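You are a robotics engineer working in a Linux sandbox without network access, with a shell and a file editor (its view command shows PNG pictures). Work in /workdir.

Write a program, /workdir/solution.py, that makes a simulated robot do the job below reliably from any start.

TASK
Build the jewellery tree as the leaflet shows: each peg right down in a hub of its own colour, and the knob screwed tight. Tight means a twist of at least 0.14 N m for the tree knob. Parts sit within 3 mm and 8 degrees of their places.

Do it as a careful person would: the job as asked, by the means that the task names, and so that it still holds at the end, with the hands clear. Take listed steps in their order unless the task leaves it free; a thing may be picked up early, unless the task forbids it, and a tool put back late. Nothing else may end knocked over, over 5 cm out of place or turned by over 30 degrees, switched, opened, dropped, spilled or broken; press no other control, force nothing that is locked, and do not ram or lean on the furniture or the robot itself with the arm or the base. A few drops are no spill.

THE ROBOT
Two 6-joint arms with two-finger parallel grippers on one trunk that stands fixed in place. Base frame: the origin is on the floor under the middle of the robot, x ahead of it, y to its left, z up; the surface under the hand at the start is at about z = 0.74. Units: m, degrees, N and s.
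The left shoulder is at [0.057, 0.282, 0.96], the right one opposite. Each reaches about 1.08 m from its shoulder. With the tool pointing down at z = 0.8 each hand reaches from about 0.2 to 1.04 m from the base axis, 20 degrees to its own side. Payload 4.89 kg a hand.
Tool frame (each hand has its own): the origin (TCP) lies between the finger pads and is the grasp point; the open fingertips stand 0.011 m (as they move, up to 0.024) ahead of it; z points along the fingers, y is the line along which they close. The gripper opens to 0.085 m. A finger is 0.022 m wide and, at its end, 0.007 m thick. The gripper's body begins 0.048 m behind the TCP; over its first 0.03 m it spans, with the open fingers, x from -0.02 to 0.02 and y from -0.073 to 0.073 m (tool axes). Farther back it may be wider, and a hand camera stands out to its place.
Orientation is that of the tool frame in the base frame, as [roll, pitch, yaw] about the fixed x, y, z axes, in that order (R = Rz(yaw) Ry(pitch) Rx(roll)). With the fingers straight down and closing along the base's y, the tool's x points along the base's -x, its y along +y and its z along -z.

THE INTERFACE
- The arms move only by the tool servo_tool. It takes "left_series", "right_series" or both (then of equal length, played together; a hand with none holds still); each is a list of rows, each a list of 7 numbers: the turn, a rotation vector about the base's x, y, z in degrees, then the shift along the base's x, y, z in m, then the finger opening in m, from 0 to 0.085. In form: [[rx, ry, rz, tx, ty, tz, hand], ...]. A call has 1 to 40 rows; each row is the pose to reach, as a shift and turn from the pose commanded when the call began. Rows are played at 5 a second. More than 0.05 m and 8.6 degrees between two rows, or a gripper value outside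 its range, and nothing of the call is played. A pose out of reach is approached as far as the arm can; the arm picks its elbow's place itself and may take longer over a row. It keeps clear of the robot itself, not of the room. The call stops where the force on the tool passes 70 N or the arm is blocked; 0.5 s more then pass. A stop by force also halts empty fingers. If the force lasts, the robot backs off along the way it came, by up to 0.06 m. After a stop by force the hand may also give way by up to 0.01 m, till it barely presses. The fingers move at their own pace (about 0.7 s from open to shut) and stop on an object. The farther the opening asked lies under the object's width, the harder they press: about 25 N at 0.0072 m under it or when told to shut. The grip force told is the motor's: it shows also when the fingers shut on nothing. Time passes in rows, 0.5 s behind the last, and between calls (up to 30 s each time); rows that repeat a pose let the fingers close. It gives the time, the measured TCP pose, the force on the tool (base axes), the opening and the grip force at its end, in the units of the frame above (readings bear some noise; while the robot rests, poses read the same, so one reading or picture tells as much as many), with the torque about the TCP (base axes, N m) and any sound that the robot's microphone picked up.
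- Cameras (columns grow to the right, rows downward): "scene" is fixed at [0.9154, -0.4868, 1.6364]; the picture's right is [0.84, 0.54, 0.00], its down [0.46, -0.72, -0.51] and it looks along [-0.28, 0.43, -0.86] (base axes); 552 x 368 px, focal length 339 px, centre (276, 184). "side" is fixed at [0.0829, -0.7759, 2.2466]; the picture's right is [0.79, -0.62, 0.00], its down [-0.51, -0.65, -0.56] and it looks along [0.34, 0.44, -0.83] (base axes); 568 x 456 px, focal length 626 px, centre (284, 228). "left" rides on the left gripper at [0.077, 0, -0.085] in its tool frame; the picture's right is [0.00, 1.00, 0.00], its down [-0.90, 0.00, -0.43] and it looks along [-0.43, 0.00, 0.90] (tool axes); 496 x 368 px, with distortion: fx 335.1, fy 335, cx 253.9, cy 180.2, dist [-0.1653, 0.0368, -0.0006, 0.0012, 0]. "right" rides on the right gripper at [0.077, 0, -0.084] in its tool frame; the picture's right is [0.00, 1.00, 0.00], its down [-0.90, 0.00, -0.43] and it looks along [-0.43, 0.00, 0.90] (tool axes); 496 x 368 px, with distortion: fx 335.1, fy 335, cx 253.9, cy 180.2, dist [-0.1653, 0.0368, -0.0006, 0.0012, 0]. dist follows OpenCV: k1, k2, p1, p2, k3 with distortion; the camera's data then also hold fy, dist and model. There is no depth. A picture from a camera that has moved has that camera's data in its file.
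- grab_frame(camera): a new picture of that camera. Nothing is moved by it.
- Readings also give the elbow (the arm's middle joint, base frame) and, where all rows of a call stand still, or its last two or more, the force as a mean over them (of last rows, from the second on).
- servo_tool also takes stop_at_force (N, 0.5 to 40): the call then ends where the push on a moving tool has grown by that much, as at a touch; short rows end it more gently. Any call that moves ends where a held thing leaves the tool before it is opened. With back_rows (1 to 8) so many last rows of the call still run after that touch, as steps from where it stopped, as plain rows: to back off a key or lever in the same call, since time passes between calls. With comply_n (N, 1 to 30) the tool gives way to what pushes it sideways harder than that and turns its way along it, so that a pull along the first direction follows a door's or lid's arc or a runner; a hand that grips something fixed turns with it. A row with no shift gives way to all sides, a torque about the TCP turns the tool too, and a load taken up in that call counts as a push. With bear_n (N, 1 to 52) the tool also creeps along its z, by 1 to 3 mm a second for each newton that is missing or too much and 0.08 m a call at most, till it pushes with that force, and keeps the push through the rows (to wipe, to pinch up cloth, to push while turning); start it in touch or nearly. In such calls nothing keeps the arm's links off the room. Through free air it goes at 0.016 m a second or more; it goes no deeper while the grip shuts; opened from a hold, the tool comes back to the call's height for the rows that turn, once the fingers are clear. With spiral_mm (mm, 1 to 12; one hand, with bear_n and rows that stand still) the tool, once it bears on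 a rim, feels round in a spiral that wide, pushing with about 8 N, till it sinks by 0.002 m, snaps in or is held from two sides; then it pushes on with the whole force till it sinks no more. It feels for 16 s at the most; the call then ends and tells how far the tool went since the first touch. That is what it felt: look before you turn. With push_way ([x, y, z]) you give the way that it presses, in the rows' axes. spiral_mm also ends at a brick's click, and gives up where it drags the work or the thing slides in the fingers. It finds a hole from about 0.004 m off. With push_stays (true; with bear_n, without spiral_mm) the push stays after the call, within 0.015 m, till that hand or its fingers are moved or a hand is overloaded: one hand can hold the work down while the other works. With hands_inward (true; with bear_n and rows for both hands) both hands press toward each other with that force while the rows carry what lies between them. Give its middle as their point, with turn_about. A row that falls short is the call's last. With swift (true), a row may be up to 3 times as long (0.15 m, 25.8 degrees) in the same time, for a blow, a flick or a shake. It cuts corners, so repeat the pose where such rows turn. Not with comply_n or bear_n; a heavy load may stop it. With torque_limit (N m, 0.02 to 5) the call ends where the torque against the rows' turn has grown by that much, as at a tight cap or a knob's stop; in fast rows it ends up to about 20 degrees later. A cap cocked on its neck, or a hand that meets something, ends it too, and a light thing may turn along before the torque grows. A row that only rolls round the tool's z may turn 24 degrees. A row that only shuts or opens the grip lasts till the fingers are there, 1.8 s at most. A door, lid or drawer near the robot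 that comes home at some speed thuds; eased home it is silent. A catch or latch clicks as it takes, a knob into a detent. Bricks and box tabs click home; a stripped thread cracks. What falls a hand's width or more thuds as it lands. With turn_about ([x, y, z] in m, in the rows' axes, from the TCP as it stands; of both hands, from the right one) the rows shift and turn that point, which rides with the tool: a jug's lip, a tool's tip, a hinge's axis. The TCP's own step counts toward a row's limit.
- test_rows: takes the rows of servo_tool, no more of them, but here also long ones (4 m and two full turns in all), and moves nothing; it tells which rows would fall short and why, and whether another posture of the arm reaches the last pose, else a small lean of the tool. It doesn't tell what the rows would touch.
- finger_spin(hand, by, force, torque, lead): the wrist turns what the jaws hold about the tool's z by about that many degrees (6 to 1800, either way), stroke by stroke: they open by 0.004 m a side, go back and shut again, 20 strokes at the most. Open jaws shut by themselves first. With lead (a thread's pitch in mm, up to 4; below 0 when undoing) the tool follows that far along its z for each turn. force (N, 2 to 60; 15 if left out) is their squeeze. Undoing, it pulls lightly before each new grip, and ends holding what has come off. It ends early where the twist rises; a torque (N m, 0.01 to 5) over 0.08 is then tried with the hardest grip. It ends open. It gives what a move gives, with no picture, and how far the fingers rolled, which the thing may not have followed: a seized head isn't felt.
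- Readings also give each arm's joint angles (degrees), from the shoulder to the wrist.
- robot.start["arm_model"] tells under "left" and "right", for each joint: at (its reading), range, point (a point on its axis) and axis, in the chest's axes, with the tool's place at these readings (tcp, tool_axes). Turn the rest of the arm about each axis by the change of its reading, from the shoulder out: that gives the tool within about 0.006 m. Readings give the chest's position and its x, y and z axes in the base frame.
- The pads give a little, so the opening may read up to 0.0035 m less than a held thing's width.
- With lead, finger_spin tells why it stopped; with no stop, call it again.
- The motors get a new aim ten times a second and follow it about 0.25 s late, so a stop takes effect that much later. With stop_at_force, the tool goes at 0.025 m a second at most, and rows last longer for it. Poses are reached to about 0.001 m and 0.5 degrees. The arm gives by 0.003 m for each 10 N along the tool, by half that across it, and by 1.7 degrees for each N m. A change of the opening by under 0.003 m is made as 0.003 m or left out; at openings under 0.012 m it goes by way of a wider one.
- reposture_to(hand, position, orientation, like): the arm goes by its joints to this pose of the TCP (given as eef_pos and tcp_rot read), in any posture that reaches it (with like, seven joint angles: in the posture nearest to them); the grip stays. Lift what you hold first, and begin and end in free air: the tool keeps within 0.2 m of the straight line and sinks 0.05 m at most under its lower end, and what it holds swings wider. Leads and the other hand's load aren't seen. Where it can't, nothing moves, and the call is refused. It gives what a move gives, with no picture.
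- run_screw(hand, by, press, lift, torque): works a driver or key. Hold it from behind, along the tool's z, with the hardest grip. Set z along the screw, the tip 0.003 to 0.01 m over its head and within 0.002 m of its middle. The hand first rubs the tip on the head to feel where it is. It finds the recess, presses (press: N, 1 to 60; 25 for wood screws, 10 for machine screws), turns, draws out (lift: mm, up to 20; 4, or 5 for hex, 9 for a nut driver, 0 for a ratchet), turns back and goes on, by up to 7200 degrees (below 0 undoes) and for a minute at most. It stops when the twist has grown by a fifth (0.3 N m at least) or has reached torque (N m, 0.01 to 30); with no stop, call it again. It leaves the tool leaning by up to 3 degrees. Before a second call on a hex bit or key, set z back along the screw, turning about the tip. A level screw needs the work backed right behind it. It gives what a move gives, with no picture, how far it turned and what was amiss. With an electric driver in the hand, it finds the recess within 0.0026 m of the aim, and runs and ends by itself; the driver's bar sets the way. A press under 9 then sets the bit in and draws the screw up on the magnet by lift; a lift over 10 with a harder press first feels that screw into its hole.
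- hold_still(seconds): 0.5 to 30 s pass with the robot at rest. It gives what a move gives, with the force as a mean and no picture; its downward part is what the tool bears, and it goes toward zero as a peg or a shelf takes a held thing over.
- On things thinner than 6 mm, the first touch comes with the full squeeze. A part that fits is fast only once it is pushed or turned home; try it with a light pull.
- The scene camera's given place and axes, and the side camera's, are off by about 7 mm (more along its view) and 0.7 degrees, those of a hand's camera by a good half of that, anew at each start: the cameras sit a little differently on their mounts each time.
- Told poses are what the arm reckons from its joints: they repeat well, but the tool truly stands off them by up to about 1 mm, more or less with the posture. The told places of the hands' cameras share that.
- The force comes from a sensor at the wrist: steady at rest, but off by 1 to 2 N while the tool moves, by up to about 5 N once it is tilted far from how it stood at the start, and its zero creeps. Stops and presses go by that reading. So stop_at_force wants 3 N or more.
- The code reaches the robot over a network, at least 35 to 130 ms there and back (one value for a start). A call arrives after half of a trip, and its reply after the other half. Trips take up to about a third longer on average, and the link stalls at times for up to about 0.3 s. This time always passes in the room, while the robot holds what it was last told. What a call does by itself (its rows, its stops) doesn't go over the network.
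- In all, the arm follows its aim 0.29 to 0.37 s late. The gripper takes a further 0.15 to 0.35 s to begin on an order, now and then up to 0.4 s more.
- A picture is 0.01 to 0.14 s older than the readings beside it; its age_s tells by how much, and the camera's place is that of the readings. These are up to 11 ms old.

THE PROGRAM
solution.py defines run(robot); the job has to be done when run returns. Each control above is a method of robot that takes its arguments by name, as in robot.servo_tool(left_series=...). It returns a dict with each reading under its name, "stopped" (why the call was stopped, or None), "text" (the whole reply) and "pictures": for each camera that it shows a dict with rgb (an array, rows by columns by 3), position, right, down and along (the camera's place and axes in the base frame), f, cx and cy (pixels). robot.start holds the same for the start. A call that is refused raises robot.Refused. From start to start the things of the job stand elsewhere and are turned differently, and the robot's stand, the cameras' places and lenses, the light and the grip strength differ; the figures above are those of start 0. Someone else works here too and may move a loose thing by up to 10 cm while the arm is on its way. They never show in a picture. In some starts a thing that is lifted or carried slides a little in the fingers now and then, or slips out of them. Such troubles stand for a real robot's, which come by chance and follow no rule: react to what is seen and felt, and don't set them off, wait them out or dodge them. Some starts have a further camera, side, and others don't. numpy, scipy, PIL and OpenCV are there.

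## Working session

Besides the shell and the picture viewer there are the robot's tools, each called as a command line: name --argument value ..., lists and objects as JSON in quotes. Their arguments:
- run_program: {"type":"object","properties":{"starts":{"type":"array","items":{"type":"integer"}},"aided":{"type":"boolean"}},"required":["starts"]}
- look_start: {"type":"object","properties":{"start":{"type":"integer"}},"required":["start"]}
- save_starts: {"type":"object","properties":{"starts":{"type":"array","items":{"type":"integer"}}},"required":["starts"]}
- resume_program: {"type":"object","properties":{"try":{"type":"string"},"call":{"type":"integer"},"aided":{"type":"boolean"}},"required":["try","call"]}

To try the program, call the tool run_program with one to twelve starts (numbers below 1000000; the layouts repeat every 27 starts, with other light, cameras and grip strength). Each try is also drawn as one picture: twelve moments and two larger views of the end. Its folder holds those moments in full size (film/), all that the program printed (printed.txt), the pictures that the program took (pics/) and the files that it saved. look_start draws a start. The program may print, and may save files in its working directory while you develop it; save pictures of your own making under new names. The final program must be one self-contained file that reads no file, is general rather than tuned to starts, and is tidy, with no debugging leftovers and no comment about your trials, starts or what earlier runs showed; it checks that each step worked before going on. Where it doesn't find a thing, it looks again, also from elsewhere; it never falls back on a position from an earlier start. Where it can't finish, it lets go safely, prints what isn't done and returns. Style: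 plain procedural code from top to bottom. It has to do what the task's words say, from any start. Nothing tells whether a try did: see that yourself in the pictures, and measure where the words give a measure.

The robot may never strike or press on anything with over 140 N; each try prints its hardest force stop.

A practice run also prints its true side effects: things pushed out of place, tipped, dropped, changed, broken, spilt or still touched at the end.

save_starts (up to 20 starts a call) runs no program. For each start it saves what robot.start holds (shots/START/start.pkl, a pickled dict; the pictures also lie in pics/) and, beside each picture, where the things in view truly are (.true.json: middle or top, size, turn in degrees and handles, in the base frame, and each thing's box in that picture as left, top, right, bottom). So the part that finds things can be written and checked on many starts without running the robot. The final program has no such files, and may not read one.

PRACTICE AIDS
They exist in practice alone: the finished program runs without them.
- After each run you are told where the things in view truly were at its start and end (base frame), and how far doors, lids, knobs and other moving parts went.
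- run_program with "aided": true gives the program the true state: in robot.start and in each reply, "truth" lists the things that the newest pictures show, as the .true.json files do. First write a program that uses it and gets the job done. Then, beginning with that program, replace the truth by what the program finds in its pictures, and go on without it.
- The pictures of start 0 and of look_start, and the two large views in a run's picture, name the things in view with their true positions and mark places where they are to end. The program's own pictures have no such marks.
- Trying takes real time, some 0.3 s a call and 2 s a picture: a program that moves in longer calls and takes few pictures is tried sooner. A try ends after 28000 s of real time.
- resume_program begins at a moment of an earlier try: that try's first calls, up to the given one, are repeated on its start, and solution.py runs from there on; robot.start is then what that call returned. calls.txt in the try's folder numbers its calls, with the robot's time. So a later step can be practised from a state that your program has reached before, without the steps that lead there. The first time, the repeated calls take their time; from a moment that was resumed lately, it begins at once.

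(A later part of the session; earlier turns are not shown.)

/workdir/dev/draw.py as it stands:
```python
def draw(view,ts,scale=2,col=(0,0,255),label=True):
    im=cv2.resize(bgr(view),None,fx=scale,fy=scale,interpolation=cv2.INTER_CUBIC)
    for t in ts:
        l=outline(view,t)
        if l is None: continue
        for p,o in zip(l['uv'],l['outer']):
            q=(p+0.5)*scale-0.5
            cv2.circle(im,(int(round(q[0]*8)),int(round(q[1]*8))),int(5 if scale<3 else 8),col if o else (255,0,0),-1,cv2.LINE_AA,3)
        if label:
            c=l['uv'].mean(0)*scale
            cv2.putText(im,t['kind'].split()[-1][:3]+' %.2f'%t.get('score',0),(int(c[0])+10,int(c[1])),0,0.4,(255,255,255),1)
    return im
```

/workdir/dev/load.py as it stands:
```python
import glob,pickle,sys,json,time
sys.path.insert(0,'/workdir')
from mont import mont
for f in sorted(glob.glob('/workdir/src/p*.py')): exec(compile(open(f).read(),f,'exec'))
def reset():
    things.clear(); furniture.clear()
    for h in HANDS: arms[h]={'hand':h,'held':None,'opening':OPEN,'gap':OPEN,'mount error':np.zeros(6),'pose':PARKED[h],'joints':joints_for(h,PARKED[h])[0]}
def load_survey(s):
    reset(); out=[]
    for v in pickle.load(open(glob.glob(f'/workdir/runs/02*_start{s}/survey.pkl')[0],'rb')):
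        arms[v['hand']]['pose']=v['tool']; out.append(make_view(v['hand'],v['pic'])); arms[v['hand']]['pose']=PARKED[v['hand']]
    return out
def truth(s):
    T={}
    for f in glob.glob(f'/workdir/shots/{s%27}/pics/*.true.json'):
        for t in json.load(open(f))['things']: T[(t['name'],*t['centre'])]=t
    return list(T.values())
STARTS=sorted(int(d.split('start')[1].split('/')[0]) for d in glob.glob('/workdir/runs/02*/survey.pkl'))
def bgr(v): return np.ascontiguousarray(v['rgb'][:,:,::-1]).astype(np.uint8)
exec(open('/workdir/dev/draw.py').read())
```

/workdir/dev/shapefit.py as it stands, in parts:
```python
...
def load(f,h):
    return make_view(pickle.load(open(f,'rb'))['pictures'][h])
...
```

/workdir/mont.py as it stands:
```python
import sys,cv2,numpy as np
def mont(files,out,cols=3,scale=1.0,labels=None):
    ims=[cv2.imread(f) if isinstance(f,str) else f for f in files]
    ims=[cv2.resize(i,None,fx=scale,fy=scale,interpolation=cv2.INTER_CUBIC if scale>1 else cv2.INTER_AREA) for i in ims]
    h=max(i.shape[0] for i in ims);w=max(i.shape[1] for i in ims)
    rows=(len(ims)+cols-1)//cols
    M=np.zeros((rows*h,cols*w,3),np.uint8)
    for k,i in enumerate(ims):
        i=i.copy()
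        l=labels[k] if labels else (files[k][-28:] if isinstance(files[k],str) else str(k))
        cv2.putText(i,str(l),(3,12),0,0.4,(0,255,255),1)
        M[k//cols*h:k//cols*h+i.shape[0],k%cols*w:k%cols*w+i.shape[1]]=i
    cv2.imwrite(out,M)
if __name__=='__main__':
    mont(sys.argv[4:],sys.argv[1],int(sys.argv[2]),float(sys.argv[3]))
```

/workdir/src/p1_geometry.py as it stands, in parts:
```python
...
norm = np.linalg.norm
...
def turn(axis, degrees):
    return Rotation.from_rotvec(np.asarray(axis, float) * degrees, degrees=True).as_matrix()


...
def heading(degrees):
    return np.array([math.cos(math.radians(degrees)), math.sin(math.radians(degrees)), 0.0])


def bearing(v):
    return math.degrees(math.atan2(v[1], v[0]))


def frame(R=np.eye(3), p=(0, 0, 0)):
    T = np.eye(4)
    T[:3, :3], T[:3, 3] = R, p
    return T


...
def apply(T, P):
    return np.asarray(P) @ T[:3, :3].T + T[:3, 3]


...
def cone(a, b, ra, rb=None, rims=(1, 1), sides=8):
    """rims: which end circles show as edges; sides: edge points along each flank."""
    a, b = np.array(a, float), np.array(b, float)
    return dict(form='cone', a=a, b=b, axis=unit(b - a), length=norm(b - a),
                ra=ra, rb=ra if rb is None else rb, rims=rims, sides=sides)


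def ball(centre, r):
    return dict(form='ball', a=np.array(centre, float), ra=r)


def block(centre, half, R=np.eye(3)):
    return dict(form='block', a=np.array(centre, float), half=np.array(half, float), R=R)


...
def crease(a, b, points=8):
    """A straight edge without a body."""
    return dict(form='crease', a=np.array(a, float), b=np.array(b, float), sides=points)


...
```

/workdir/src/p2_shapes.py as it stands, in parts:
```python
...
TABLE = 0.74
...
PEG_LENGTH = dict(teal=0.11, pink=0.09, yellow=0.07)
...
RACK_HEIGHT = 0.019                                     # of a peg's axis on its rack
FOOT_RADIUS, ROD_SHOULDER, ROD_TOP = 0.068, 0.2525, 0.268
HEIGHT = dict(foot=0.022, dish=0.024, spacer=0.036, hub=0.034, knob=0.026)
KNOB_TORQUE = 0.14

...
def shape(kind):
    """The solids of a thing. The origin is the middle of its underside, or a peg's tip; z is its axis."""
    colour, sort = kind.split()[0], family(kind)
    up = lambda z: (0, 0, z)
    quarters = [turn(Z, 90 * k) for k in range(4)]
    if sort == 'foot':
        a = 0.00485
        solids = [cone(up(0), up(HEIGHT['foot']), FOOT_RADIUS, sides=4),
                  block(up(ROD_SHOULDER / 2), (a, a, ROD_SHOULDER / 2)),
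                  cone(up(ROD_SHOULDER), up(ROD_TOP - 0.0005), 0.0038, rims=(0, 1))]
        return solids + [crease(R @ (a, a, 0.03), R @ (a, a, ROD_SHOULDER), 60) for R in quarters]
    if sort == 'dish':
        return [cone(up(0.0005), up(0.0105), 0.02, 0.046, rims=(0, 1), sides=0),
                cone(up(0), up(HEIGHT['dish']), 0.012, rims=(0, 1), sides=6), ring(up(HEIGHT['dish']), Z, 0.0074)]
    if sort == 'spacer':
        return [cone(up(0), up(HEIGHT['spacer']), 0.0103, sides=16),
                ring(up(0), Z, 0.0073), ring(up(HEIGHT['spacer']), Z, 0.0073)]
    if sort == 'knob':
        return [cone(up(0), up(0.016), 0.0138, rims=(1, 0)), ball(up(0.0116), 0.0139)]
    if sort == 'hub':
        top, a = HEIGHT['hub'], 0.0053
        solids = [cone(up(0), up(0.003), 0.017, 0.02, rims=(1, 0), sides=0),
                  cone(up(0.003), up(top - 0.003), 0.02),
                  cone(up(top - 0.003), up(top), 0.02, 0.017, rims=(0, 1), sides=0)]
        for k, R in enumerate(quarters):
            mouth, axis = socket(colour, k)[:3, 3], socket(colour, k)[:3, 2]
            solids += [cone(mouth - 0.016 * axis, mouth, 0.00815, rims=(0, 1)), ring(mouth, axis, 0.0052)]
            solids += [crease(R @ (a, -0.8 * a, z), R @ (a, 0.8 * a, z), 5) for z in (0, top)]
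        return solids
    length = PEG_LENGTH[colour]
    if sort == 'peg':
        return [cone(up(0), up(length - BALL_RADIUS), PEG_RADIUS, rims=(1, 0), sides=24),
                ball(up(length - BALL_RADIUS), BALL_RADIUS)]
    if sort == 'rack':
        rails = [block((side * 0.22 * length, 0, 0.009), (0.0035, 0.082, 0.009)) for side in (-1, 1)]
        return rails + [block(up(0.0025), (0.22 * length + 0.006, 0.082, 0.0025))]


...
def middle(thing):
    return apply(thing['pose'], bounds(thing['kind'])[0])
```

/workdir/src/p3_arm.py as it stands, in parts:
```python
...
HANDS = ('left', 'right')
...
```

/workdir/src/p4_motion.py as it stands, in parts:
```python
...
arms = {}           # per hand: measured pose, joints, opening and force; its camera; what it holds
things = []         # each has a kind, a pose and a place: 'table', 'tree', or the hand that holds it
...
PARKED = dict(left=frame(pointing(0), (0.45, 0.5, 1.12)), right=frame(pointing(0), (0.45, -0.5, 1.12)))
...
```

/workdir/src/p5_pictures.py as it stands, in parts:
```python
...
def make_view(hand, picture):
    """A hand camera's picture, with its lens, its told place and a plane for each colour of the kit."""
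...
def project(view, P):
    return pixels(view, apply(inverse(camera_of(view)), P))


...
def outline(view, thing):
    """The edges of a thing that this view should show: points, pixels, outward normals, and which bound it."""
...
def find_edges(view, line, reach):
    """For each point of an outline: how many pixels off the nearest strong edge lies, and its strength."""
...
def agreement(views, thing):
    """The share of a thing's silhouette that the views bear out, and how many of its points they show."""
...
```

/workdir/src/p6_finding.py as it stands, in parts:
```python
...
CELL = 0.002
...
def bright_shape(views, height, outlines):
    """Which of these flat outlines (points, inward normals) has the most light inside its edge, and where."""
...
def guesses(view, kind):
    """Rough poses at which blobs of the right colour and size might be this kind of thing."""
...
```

```bash
cd /workdir && python - <<'EOF'
import re
p='src/p2_shapes.py'; s=open(p).read()
s=s.replace("return [cone(up(0), up(0.016), 0.0138, rims=(1, 0)), ball(up(0.0116), 0.0139)]","return [ball(up(0.0118), 0.0139)]")
open(p,'w').write(s)
EOF
cat > tmp/t3.py <<'EOF'
exec(open('dev/load.py').read())
def calib(views):
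    marks=[]
    for kind in [k for k in KIT if KIT[k]==1]:
        seen=[]
        for v in views:
            g=[t for t in guesses(v,kind) if t['pose'][2,2]>0.9]
            for t in g:
                fit([v],[t],ON_TABLE,(5,3)); t['score'],t['n']=agreement([v],t)
            g=[t for t in g if t['score']>0.5 and t['n']>20]
            if g: seen.append(max(g,key=lambda t:t['score']))
        if not seen: print('  none',kind); continue
        P=np.array([t['pose'][:3,3] for t in seen]); w=np.array([t['score']-0.45 for t in seen])
        near=norm(P[:,None]-P,axis=2)<0.03
        k=np.argmax(near@w+0.01*w); t=seen[k]; t['pose'][:3,3]=P[near[k]].mean(0)
        marks.append(t)
        if kind=='foot': things.append(t)
    things[:]=marks
    fit(views,marks,ON_TABLE,(14,10,7,5),True)
    foot=marks[0]; T=foot['pose']; best=[]
    for a in range(0,90,15):
        foot['pose']=T@frame(turn(Z,a)); fit(views,[foot],ON_TABLE,(4,3,2)); best.append((agreement(views,foot)[0],foot['pose']))
    print([(round(b[0],2),round(bearing(b[1][:3,0])%90,1)) for b in best])
    foot['pose']=max(best,key=lambda b:b[0])[1]
    fit(views,marks,ON_TABLE,(5,3,2,2),True)
    return marks
NAMES={'foot':'marble tree foot','dish':'ring dish','teal hub':'teal tree hub','pink hub':'pink tree hub'}
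if __name__=='__main__':
  for s in STARTS:
    views=load_survey(s); t0=time.time(); marks=calib(views); tr=truth(s)
    print(s,'%.1fs'%(time.time()-t0),*[np.round(arms[h]['mount error']*[1e3,1e3,1e3,1,1,1],1) for h in HANDS])
    o=[]
    for t in marks:
        m=[x for x in tr if x['name']==NAMES.get(t['kind'])]
        o.append('%s %.2f'%(t['kind'],agreement(views,t)[0])+(' %s %.1f'%(np.round((t['pose'][:2,3]-m[0]['centre'][:2])*1e3,1),(bearing(t['pose'][:3,0])-m[0]['yaw']+45)%90-45) if m else ''))
    print('   ',' | '.join(o))
EOF
python tmp/t3.py
```

```text
[(np.float64(0.8), 9.9), (np.float64(0.79), 8.2), (np.float64(0.79), 5.5), (np.float64(0.75), 26.5), (np.float64(0.79), 8.2), (np.float64(0.8), 9.7)]
0 6.1s [-3.   0.7  4.   0.1  0.2 -0.2] [-5.3  3.7  8.7 -0.4  0.2 -0.3]
    foot 0.81 [-1.1 -0.1] 8.1 | dish 0.99 [-0.3  0.1] -8.8 | teal hub 0.82 [-0.3 -0.2] -0.2 | pink hub 0.86 [-0.5 -0.3] -0.4 | yellow hub 0.86 | knob 0.81
[(np.float64(0.89), 5.9), (np.float64(0.89), 6.0), (np.float64(0.89), 6.1), (np.float64(0.83), 30.4), (np.float64(0.89), 6.0), (np.float64(0.89), 5.9)]
4 6.6s [-0.3  1.6 -0.6  0.1 -0.2 -0.4] [ 1.   4.3 -8.3  0.4  0.1 -0.1]
    foot 0.91 [ 1.5 -0.2] -1.0 | dish 0.98 [ 0.7 -0.3] -0.6 | teal hub 0.80 [1.5 0.3] -0.6 | pink hub 0.86 [ 1.8 -0. ] 0.0 | yellow hub 0.90 | knob 0.80
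[(np.float64(0.82), 49.7), (np.float64(0.82), 49.7), (np.float64(0.82), 50.1), (np.float64(0.71), 74.7), (np.float64(0.82), 49.3), (np.float64(0.82), 49.6)]
5 9.1s [ 0.6 -0.7  0.6  0.1  0.1  0.2] [-1.4  7.9  2.4  0.2  0.4  0.2]
    foot 0.81 [-0.9  0.6] -2.3 | dish 0.94 [-0.5  0. ] 2.5 | teal hub 0.83 [-0.3  0.2] 0.1 | pink hub 0.85 [-0.6  1.1] -0.2 | yellow hub 0.84 | knob 0.79
[(np.float64(0.86), 85.8), (np.float64(0.86), 85.8), (np.float64(0.86), 85.9), (np.float64(0.8), 63.6), (np.float64(0.86), 86.7), (np.float64(0.86), 85.7)]
6 6.2s [-1.3 -3.9 -3.6 -0.7  0.  -0.1] [-0.7  1.   0.5 -0.1  0.3 -0.4]
    foot 0.85 [-0.2  0.3] -2.4 | dish 0.94 [0.5 0.4] -19.8 | teal hub 0.78 [0.6 0.3] -0.1 | pink hub 0.79 [0.9 0.1] 0.1 | yellow hub 0.90 | knob 0.84
[(np.float64(0.86), 4.4), (np.float64(0.86), 4.6), (np.float64(0.85), 5.1), (np.float64(0.86), 1.6), (np.float64(0.86), 4.2), (np.float64(0.86), 4.4)]
8 5.3s [ 0.7 -2.4  0.3 -0.3  0.2 -0.3] [ 0.1  0.8 -1.   0.4  0.3 -0.2]
    foot 0.86 [1.2 0.2] 1.4 | dish 0.98 [1.1 0.3] 0.0 | teal hub 0.84 [1.  0.1] 0.5 | pink hub 0.83 [1.5 0.3] 0.1 | yellow hub 0.86 | knob 0.75
[(np.float64(0.84), 16.0), (np.float64(0.84), 16.1), (np.float64(0.84), 20.4), (np.float64(0.84), 14.9), (np.float64(0.84), 15.8), (np.float64(0.84), 15.9)]
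11 8.8s [-6.7  2.3  2.  -0.1  0.1 -0. ] [ 3.4 -1.2 -3.6  0.1 -0.1 -0.1]
    foot 0.85 [0.3 0.2] 0.1 | dish 0.96 [0.2 0.1] 13.1 | teal hub 0.80 [ 0.6 -0.3] 0.2 | pink hub 0.83 [0.6 0.1] 0.7 | yellow hub 0.89 | knob 0.82
[(np.float64(0.78), 0.1), (np.float64(0.78), 0.1), (np.float64(0.78), 2.1), (np.float64(0.79), 9.1), (np.float64(0.78), 89.9), (np.float64(0.78), 0.0)]
12 10.7s [-1.   2.8 -1.5  0.1  0.6  0.3] [-2.  -2.7 -3.2  0.2  0.1  0.1]
    foot 0.80 [-0.5  0.9] 1.4 | dish 0.95 [-0.5  0.1] 25.9 | teal hub 0.84 [0.2 0.9] 0.6 | pink hub 0.82 [-0.4  0.6] 0.0 | yellow hub 0.86 | knob 0.81
[(np.float64(0.86), 69.2), (np.float64(0.86), 69.2), (np.float64(0.86), 69.2), (np.float64(0.85), 82.7), (np.float64(0.86), 69.0), (np.float64(0.86), 69.1)]
13 6.1s [ 3.2  2.4 -0.7  0.3  0.3 -0.5] [ 0.6  0.7 -5.7 -0.1  0.4  0.4]
    foot 0.88 [-1.3  1. ] -0.6 | dish 0.95 [-1.1  1.2] 39.0 | teal hub 0.83 [-1.2  0.1] 0.2 | pink hub 0.87 [-0.5  0.3] -0.5 | yellow hub 0.89 | knob 0.90
[(np.float64(0.84), 83.5), (np.float64(0.85), 83.8), (np.float64(0.84), 83.6), (np.float64(0.85), 81.3), (np.float64(0.85), 83.1), (np.float64(0.84), 83.4)]
16 8.3s [ 4.1 -1.9 -2.7 -0.8  0.3  0.2] [ 1.8  1.4  0.2 -0.3 -0.  -0.3]
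    foot 0.86 [-1.3  0. ] 0.9 | dish 0.93 [0.8 0.8] -3.1 | teal hub 0.84 [-1.   0.6] 0.3 | pink hub 0.86 [-1.   0.5] -0.0 | yellow hub 0.91 | knob 0.80
[(np.float64(0.81), 28.9), (np.float64(0.83), 31.3), (np.float64(0.83), 31.5), (np.float64(0.81), 51.4), (np.float64(0.81), 54.9), (np.float64(0.81), 28.7)]
19 10.7s [ 0.7 -1.9  3.2 -0.3 -0.1  0.3] [ 3.4 -0.3 -6.2 -0.1 -0.   0.2]
    foot 0.83 [ 1.  -0.3] -8.8 | dish 0.98 [0.7 0.5] 14.7 | teal hub 0.80 [0.7 0.7] -0.1 | pink hub 0.87 [1.5 0.9] -0.2 | yellow hub 0.88 | knob 0.82
[(np.float64(0.8), 71.3), (np.float64(0.8), 70.9), (np.float64(0.8), 68.2), (np.float64(0.8), 63.6), (np.float64(0.8), 71.1), (np.float64(0.8), 71.3)]
22 7.3s [ 6.9  0.8 -2.6  0.3 -0.1  0.2] [-1.7 -1.2  1.6  0.4  0.   0.1]
    foot 0.80 [-0.5  1.2] 0.5 | dish 0.98 [-0.3  0.8] -33.9 | teal hub 0.82 [-0.2  1.6] 0.5 | pink hub 0.83 [-0.7  1.9] -0.0 | yellow hub 0.85 | knob 0.81
[(np.float64(0.87), 74.2), (np.float64(0.87), 74.2), (np.float64(0.86), 74.3), (np.float64(0.81), 23.4), (np.float64(0.86), 73.6), (np.float64(0.87), 73.9)]
24 9.6s [ 1.6 -1.4  3.9  0.2 -0.4  0. ] [-5.1  4.3 -3.8 -0.1  0.   0.3]
    foot 0.88 [-0.  -0.6] -1.5 | dish 0.99 [ 0.7 -0.3] 30.2 | teal hub 0.79 [ 0.7 -0.5] 0.2 | pink hub 0.86 [ 1.  -1.1] 0.5 | yellow hub 0.88 | knob 0.77
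```

```bash
cd /workdir && python - <<'EOF'
import cv2,glob
from mont import mont
fs=[f'runs/005_start0/{n}.png' for n in ('rod0','rod1','rod2','rod3','rod4','knob0','knob1','foot0')]
ims=[cv2.imread(f)[84:284,150:350] for f in fs]
mont(ims,'tmp/a.png',4,2.2,[f[-9:] for f in fs])
EOF
cat dev/e2.py
```

```text
def run(robot):
    init(robot)
    def view(h,name,t,dist,yaw,pitch,up=0.1):
        p,R=look_at(h,t,dist,yaw,pitch,up)
        r=move(h,p,R,hold=2); q=snap(h,name); pickle.dump(r,open(name+'_r.pkl','wb'))
        print(name,p.round(3),[t['name'] for t in q['truth']['things']] if isinstance(q['truth'],dict) else [t['name'] for t in q['truth']])
    h='right'
    move('left',[0.55,0.42,1.1])
    for name,t in (('yhub',[0.727,-0.42,0.765]),('phub',[0.854,-0.336,0.765]),('spacer',[0.838,-0.265,0.765])):
        view(h,name+'0',t,0.14,0,-20,0.1)
        view(h,name+'1',t,0.15,0,25,0.1)
        view(h,name+'2',t,0.15,45,25,0.1)
    view(h,'ypeg0',[0.59,-0.31,0.76],0.16,0,-20,0.1)
    view(h,'ypeg1',[0.59,-0.31,0.76],0.16,0,25,0.1)
    view(h,'ypeg2',[0.59,-0.31,0.76],0.16,70,25,0.1)
    move(h,[0.55,-0.2,1.0],down(0))
    view(h,'dish0',[0.572,0,0.755],0.16,0,-10,0.1)
    view(h,'dish1',[0.572,0,0.755],0.16,0,25,0.1)
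    view(h,'dish2',[0.572,0,0.755],0.17,70,40,0.1)
    view(h,'foot0',[0.712,0.017,0.78],0.28,70,35,0.1)
    view(h,'rod0',[0.712,0.017,1.0],0.2,70,50,0.1)
    view(h,'rod1',[0.712,0.017,1.0],0.14,70,60,0.1)
    view(h,'rod2',[0.712,0.017,1.0],0.14,45,40,0.1)
    view(h,'rod3',[0.712,0.017,1.0],0.14,0,0,0.1)
    view(h,'rod4',[0.712,0.017,1.0],0.14,0,-25,0.0)
    move(h,[0.55,-0.4,1.12],down(0))
    h='left'
    move(h,[0.8,0.25,1.1])
    view(h,'knob0',[0.83,0.05,0.755],0.16,-90,0,0.1)
    view(h,'knob1',[0.83,0.05,0.755],0.16,-90,35,0.1)
    move(h,[0.65,0.25,0.95],down(0))
    view(h,'tpeg0',[0.63,0.22,0.76],0.18,0,-20,0.1)
    view(h,'tpeg1',[0.63,0.24,0.76],0.18,-90,30,0.1)
```

View /workdir/tmp/a.png

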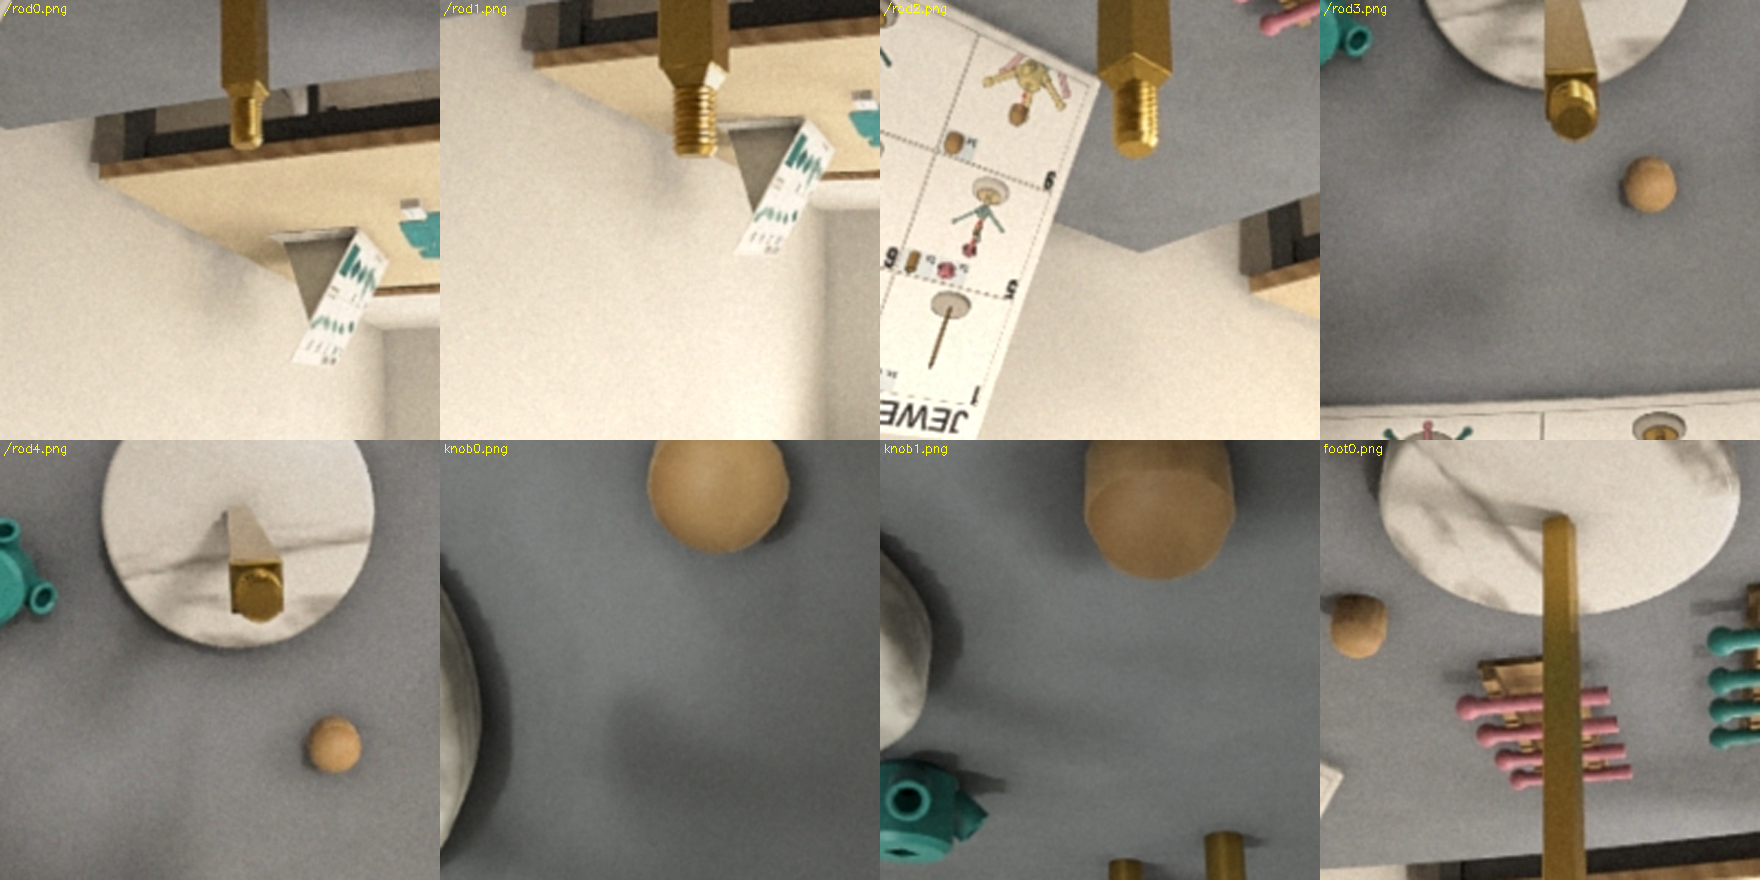

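```bash
cd /workdir && python - <<'EOF'
p='src/p2_shapes.py'; s=open(p).read()
s=s.replace("return [ball(up(0.0118), 0.0139)]","""return [cone(up(0), up(0.017), 0.0138), cone(up(0.017), up(0.0222), 0.0138, 0.0102, rims=(0, 1), sides=2),
                cone(up(0.0222), up(HEIGHT['knob']), 0.0102, 0.003, rims=(0, 0), sides=2)]""")
s=s.replace("""        a = 0.00485
""","""        a = 0.005
""").replace("0.068, 0.2525, 0.268","0.068, 0.2515, 0.268")
s=s.replace("""        return solids + [crease(R @ (a, a, 0.03), R @ (a, a, ROD_SHOULDER), 60) for R in quarters]""",
"""        for R in quarters:
            solids += [crease(R @ (a, a, 0.03), R @ (a, a, ROD_SHOULDER), 50),
                       crease(R @ (a, -0.9 * a, ROD_SHOULDER), R @ (a, 0.9 * a, ROD_SHOULDER), 10)]
        return solids""")
open(p,'w').write(s)
EOF
cat >> dev/load.py <<'EOF'
def load_shot(run,name,hand,rname=None):
    d=pickle.load(open(f'/workdir/runs/{run}/{name}.pkl','rb')); pic=d['pictures'][hand]
    import os
    if os.path.exists(f'/workdir/runs/{run}/{name}_r.pkl'):
        r=pickle.load(open(f'/workdir/runs/{run}/{name}_r.pkl','rb'))
        arms[hand]['pose']=frame(Rotation.from_euler('xyz',r[hand+'_tcp_rot'],degrees=True).as_matrix(),r[hand+'_eef_pos']); arms[hand]['gap']=r[hand+'_finger_gap']
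    v=make_view(hand,pic); v['truth']=d.get('truth'); arms[hand]['pose']=PARKED[hand]
    return v
def crop(view,ts,size=60,scale=4,**k):
    im=draw(view,ts,scale,label=False); c=project(view,middle(ts[0]) if 'at' not in k else k['at'])*scale
    return cv2.getRectSubPix(im,(2*size*scale,2*size*scale),(float(c[0]),float(c[1])))
EOF
cat > tmp/t4.py <<'EOF'
exec(open('tmp/t3.py').read().split("if __name__")[0])
views=load_survey(0); marks=calib(views)
print(arms['right']['mount error'],arms['left']['mount error'])
cl={n:load_shot('005_start0',n,'left' if n[:4] in('knob','tpeg') else 'right') for n in 'yhub0 yhub1 yhub2 phub0 phub1 phub2 dish0 dish1 dish2 foot0 rod0 rod1 rod2 rod3 rod4 knob0 knob1'.split()}
foot=marks[0]; foot['pose'][:3,:3]=turn(Z,2)
fit(views+list(cl.values()),marks,ON_TABLE,(8,5,3,2,2),True)
print(arms['right']['mount error'],arms['left']['mount error'],bearing(foot['pose'][:3,0]),foot['pose'][:3,3])
for n,v in cl.items(): print(n,np.round(v['error']*[1e3,1e3,1e3,1,1,1],2))
M={t['kind']:t for t in marks}
ims=[crop(cl[n],[foot],40,5,at=apply(foot['pose'],(0,0,0.25))) for n in ('rod1','rod2','rod3','rod4')]+[crop(cl[n],[M['knob']],50,4) for n in('knob0','knob1')]+[crop(cl['foot0'],[M['knob']],25,8),crop(cl['dish2'],[M['dish']],100,2)]
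ims+=[crop(cl[n],[M['yellow hub' if n[0]=='y' else 'pink hub']],100,2) for n in ('yhub0','yhub1','phub1','phub2')]
mont(ims,'tmp/a.png',4)
for t in marks:
    o=[]
    for v in views+list(cl.values()):
        l=outline(v,t)
        if l is None or l['outer'].sum()<30: continue
        off,st=find_edges(v,l,2.5); m=l['outer']&(st>8)
        o.append((round(float(norm(l['C'],axis=1).mean()),2),round(float(np.median(off[m])),2)))
    print(t['kind'],sorted(o))
EOF
python tmp/t4.py
```

```text
[(np.float64(0.81), 11.1), (np.float64(0.8), 9.3), (np.float64(0.79), 7.2), (np.float64(0.76), 36.2), (np.float64(0.8), 6.9), (np.float64(0.81), 10.3)]
[-0.00551219  0.00371911  0.00883762 -0.35253822  0.20383856 -0.27125836] [-0.00361496  0.00098157  0.00386275  0.18407596  0.27118293 -0.09181991]
[-0.00550044  0.00248406  0.0081235  -0.53201517  0.22162272 -0.22350275] [-0.00319709 -0.0006142   0.00334424 -0.00033084  0.22061844 -0.13841749] 1.6784570788621305 [0.71096154 0.01698835 0.73921682]
yhub0 [-0.34  0.09  0.38 -0.   -0.01  0.  ]
yhub1 [-0.12  0.35 -0.01 -0.01 -0.01 -0.  ]
yhub2 [ 0.34 -0.   -0.3  -0.    0.01 -0.  ]
phub0 [-0.65  0.24  0.27 -0.01 -0.02  0.  ]
phub1 [-0.09  0.2   0.02 -0.01 -0.   -0.  ]
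phub2 [ 0.11  0.16 -0.09 -0.    0.   -0.  ]
dish0 [-0.05  0.46  0.13 -0.01 -0.01  0.  ]
dish1 [ 0.26  0.03 -0.01 -0.01  0.02  0.  ]
dish2 [ 0.54 -0.25 -0.29 -0.    0.01 -0.01]
foot0 [ 0.17  0.21 -0.02 -0.01  0.01  0.02]
rod0 [ 0.08 -0.37 -0.1   0.01  0.    0.  ]
rod1 [-0.08 -0.64 -0.18  0.02 -0.   -0.  ]
rod2 [-0.18 -0.68 -0.12  0.    0.    0.  ]
rod3 [ 0.18 -0.14 -0.18 -0.01  0.   -0.  ]
rod4 [-0.05  0.38  0.22  0.    0.01  0.01]
knob0 [-0.15 -0.59 -0.16  0.02 -0.    0.01]
knob1 [-0.15  0.18 -0.32 -0.02 -0.01 -0.  ]
foot [(0.13, -0.27), (0.14, -0.37), (0.19, -0.92), (0.2, -0.56), (0.2, -0.51), (0.2, -0.2), (0.23, -0.43), (0.25, -0.74), (0.26, -0.57), (0.26, -0.46), (0.26, -0.42), (0.36, -0.24), (0.42, -0.37), (0.45, -0.58), (0.47, -0.3), (0.49, -0.25), (0.55, -1.03)]
dish [(0.15, 0.09), (0.15, 0.15), (0.16, 0.13), (0.28, -0.04), (0.39, -0.09), (0.47, -0.09), (0.47, 0.1), (0.48, 0.06), (0.48, 0.07)]
teal hub [(0.22, 0.13), (0.25, -0.39), (0.3, -0.09), (0.31, -0.16), (0.39, -0.11), (0.39, -0.07), (0.41, -0.24), (0.45, -0.19), (0.46, -0.17), (0.52, -0.01), (0.55, -0.48)]
pink hub [(0.13, 0.21), (0.14, -0.03), (0.14, 0.19), (0.25, -0.34), (0.26, -0.22), (0.41, -0.03), (0.49, -0.17), (0.5, 0.1), (0.5, 0.12), (0.51, 0.06), (0.52, -0.25), (0.53, 0.08)]
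yellow hub [(0.13, 0.03), (0.13, 0.19), (0.14, 0.11), (0.41, 0.04), (0.44, 0.1), (0.58, 0.41), (0.62, -0.06)]
knob [(0.14, 0.09), (0.15, -0.26), (0.37, 0.01), (0.37, 0.02), (0.39, -0.25), (0.39, -0.03), (0.41, -0.21), (0.41, -0.09), (0.42, -0.07), (0.43, 0.01), (0.49, -0.19)]
```

View /workdir/tmp/a.png

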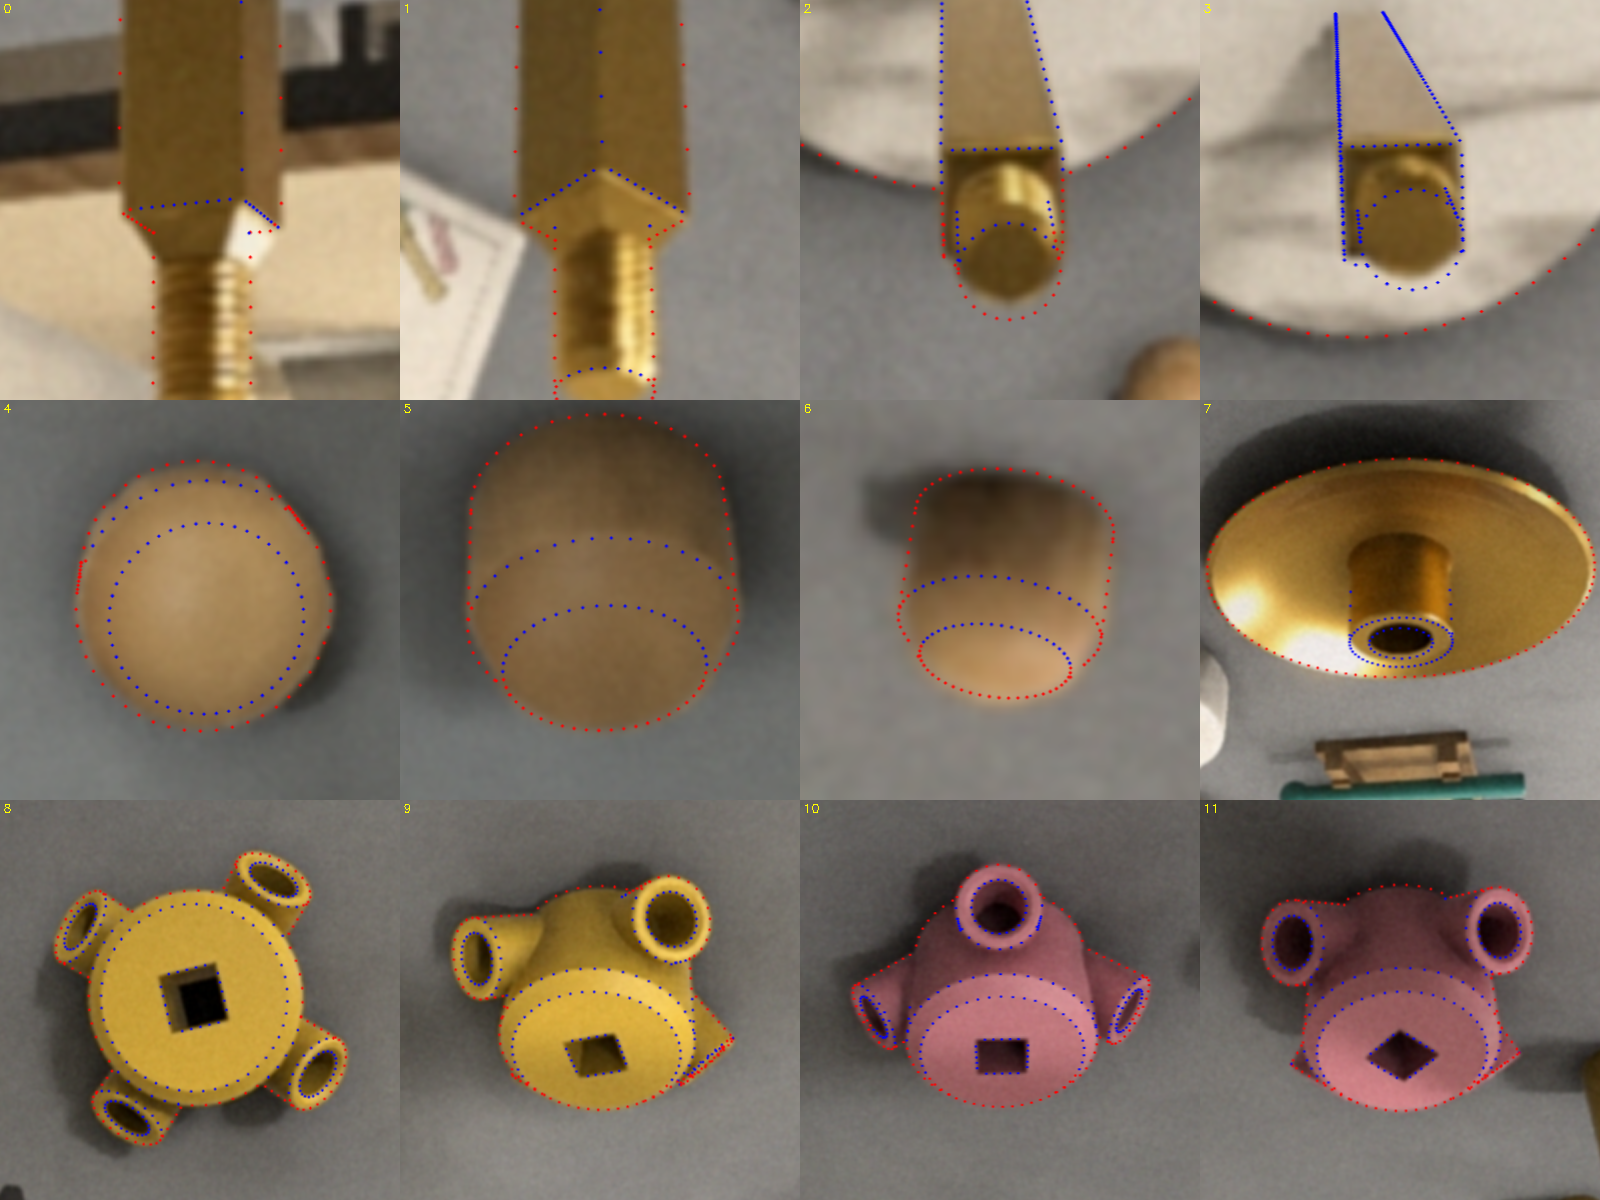

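```bash
cd /workdir && python - <<'EOF'
p='src/p2_shapes.py'; s=open(p).read()
a=s.index("    if sort == 'foot':"); b=s.index("    if sort == 'dish':")
s=s[:a]+"""    if sort == 'foot':
        a, neck = 0.0049, ROD_SHOULDER + 0.0042
        solids = [cone(up(0), up(HEIGHT['foot']), FOOT_RADIUS, sides=4), block(up(ROD_SHOULDER / 2), (a, a, ROD_SHOULDER / 2)),
                  cone(up(ROD_SHOULDER), up(neck), a, 0.0033, rims=(0, 0), sides=0),
                  cone(up(neck), up(ROD_TOP - 0.0015), 0.0036, rims=(0, 0), sides=10),
                  cone(up(ROD_TOP - 0.0015), up(ROD_TOP), 0.0036, 0.0028, rims=(0, 1), sides=0)]
        for R in quarters:
            solids += [crease(R @ (a, a, 0.03), R @ (a, a, ROD_SHOULDER), 50),
                       crease(R @ (a, -0.9 * a, ROD_SHOULDER), R @ (a, 0.9 * a, ROD_SHOULDER), 12),
                       crease(R @ (a, a, ROD_SHOULDER), R @ (0.0027, 0.0027, neck), 3)]
        return solids
"""+s[b:]
s=s.replace("0.068, 0.2515, 0.268","0.0675, 0.2515, 0.268")
s=s.replace("""    length = PEG_LENGTH[colour]
    if sort == 'peg':""","""    if sort == 'leaflet':
        w, lean = LEAFLET_WIDTH / 2, turn(Y, LEAFLET_LEAN)
        solids = [block(lean @ (0.002, 0, 0.15), (0.002, w, 0.15), lean), crease((0, -w, 0), (0, w, 0), 60)]
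        return solids + [crease((0, y, 0), lean @ (0, y, 0.25), 30) for y in (-w, w)]
    length = PEG_LENGTH[colour]
    if sort == 'peg':""")
s=s.replace("KNOB_TORQUE = 0.14","LEAFLET_WIDTH, LEAFLET_LEAN = 0.43, 36.0\nKNOB_TORQUE = 0.14")
open(p,'w').write(s)
EOF
cat >> src/p6_finding.py <<'EOF'


def leaflet_guess(views):
    """The leaflet's lower edge is the one bright straight edge of its length on the table."""
    along = np.arange(-0.3, 0.3, 2 * CELL)
    sign = np.where(np.abs(along) < LEAFLET_WIDTH / 2, 1.4, -1.4)[:, None]
    yaws = np.arange(-25, 25.1, 1.0)
    match, k, spot = bright_shape(views, TABLE, [(np.outer(along, heading(a + 90)[:2]), sign * heading(a)[:2]) for a in yaws])
    return dict(kind='leaflet', pose=frame(turn(Z, yaws[k]), (*spot, TABLE)), place='table', score=match)
EOF
cat > tmp/t5.py <<'EOF'
exec(open('tmp/t3.py').read().split("if __name__")[0])
ims=[];cal={}
for s in STARTS:
    views=load_survey(s); marks=calib(views); cal[s]=([arms[h]['mount error'] for h in HANDS],[v['error'] for v in views],marks)
    t0=time.time(); L=leaflet_guess(views); p0=L['pose']
    fit(views,[L],np.diag([0.02,0.03,0.002,0.2,3,5]),(12,8,5,3))
    print(s,round(L['score'],2),p0[:2,3],L['pose'][:3,3].round(3),Rotation.from_matrix(L['pose'][:3,:3]).as_euler('xyz',degrees=True).round(1),round(time.time()-t0,1),'foot',marks[0]['pose'][2,3].round(4),round(bearing(marks[0]['pose'][:3,0])-[x for x in truth(s) if 'foot' in x['name']][0]['yaw']+45)%90-45)
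    ims.append(draw(views[4],[L],1,label=False))
pickle.dump(cal,open('tmp/cal.pkl','wb'))
mont(ims,'tmp/a.png',4)
EOF
python tmp/t5.py | grep -v np.float
```

```text
0 0.81 [0.994 0.06 ] [0.995 0.058 0.738] [-0.2 -4.   3.3] 1.5 foot 0.7396 8
4 0.61 [0.926 0.02 ] [0.925 0.014 0.743] [-0.   0.2  7.6] 1.5 foot 0.7396 -1
5 0.82 [1.008 0.212] [1.008 0.208 0.741] [-0.  -0.1 -3.1] 1.4 foot 0.7397 -2
6 0.8 [0.918 0.238] [0.917 0.234 0.744] [ 0.2  1.  17.9] 1.4 foot 0.7398 -3
8 0.84 [1.02  0.292] [1.02  0.291 0.739] [-0. -2.  2.] 1.3 foot 0.7397 1
11 0.86 [0.95  0.328] [0.948 0.328 0.744] [ 0.4  1.8 12.2] 1.3 foot 0.7394 0
12 0.89 [0.988 0.306] [0.988 0.307 0.742] [  0.1  -0.3 -12.6] 1.4 foot 0.7393 1
13 0.71 [1.086 0.09 ] [1.09  0.087 0.736] [ 0.1 -4.6 -1.7] 1.4 foot 0.7394 -1
16 0.82 [1.02  0.128] [1.02  0.129 0.74 ] [-0.1 -0.5 -0.6] 1.4 foot 0.7397 2
19 0.73 [0.948 0.18 ] [0.946 0.181 0.743] [-0.5 -2.2  8.4] 1.5 foot 0.7395 -9
22 0.73 [0.894 0.168] [0.892 0.171 0.744] [-0.3 -1.3  3.6] 1.5 foot 0.7397 1
24 0.85 [0.924 0.33 ] [0.924 0.332 0.742] [-0.   0.8 -2.2] 1.4 foot 0.7396 -2
```

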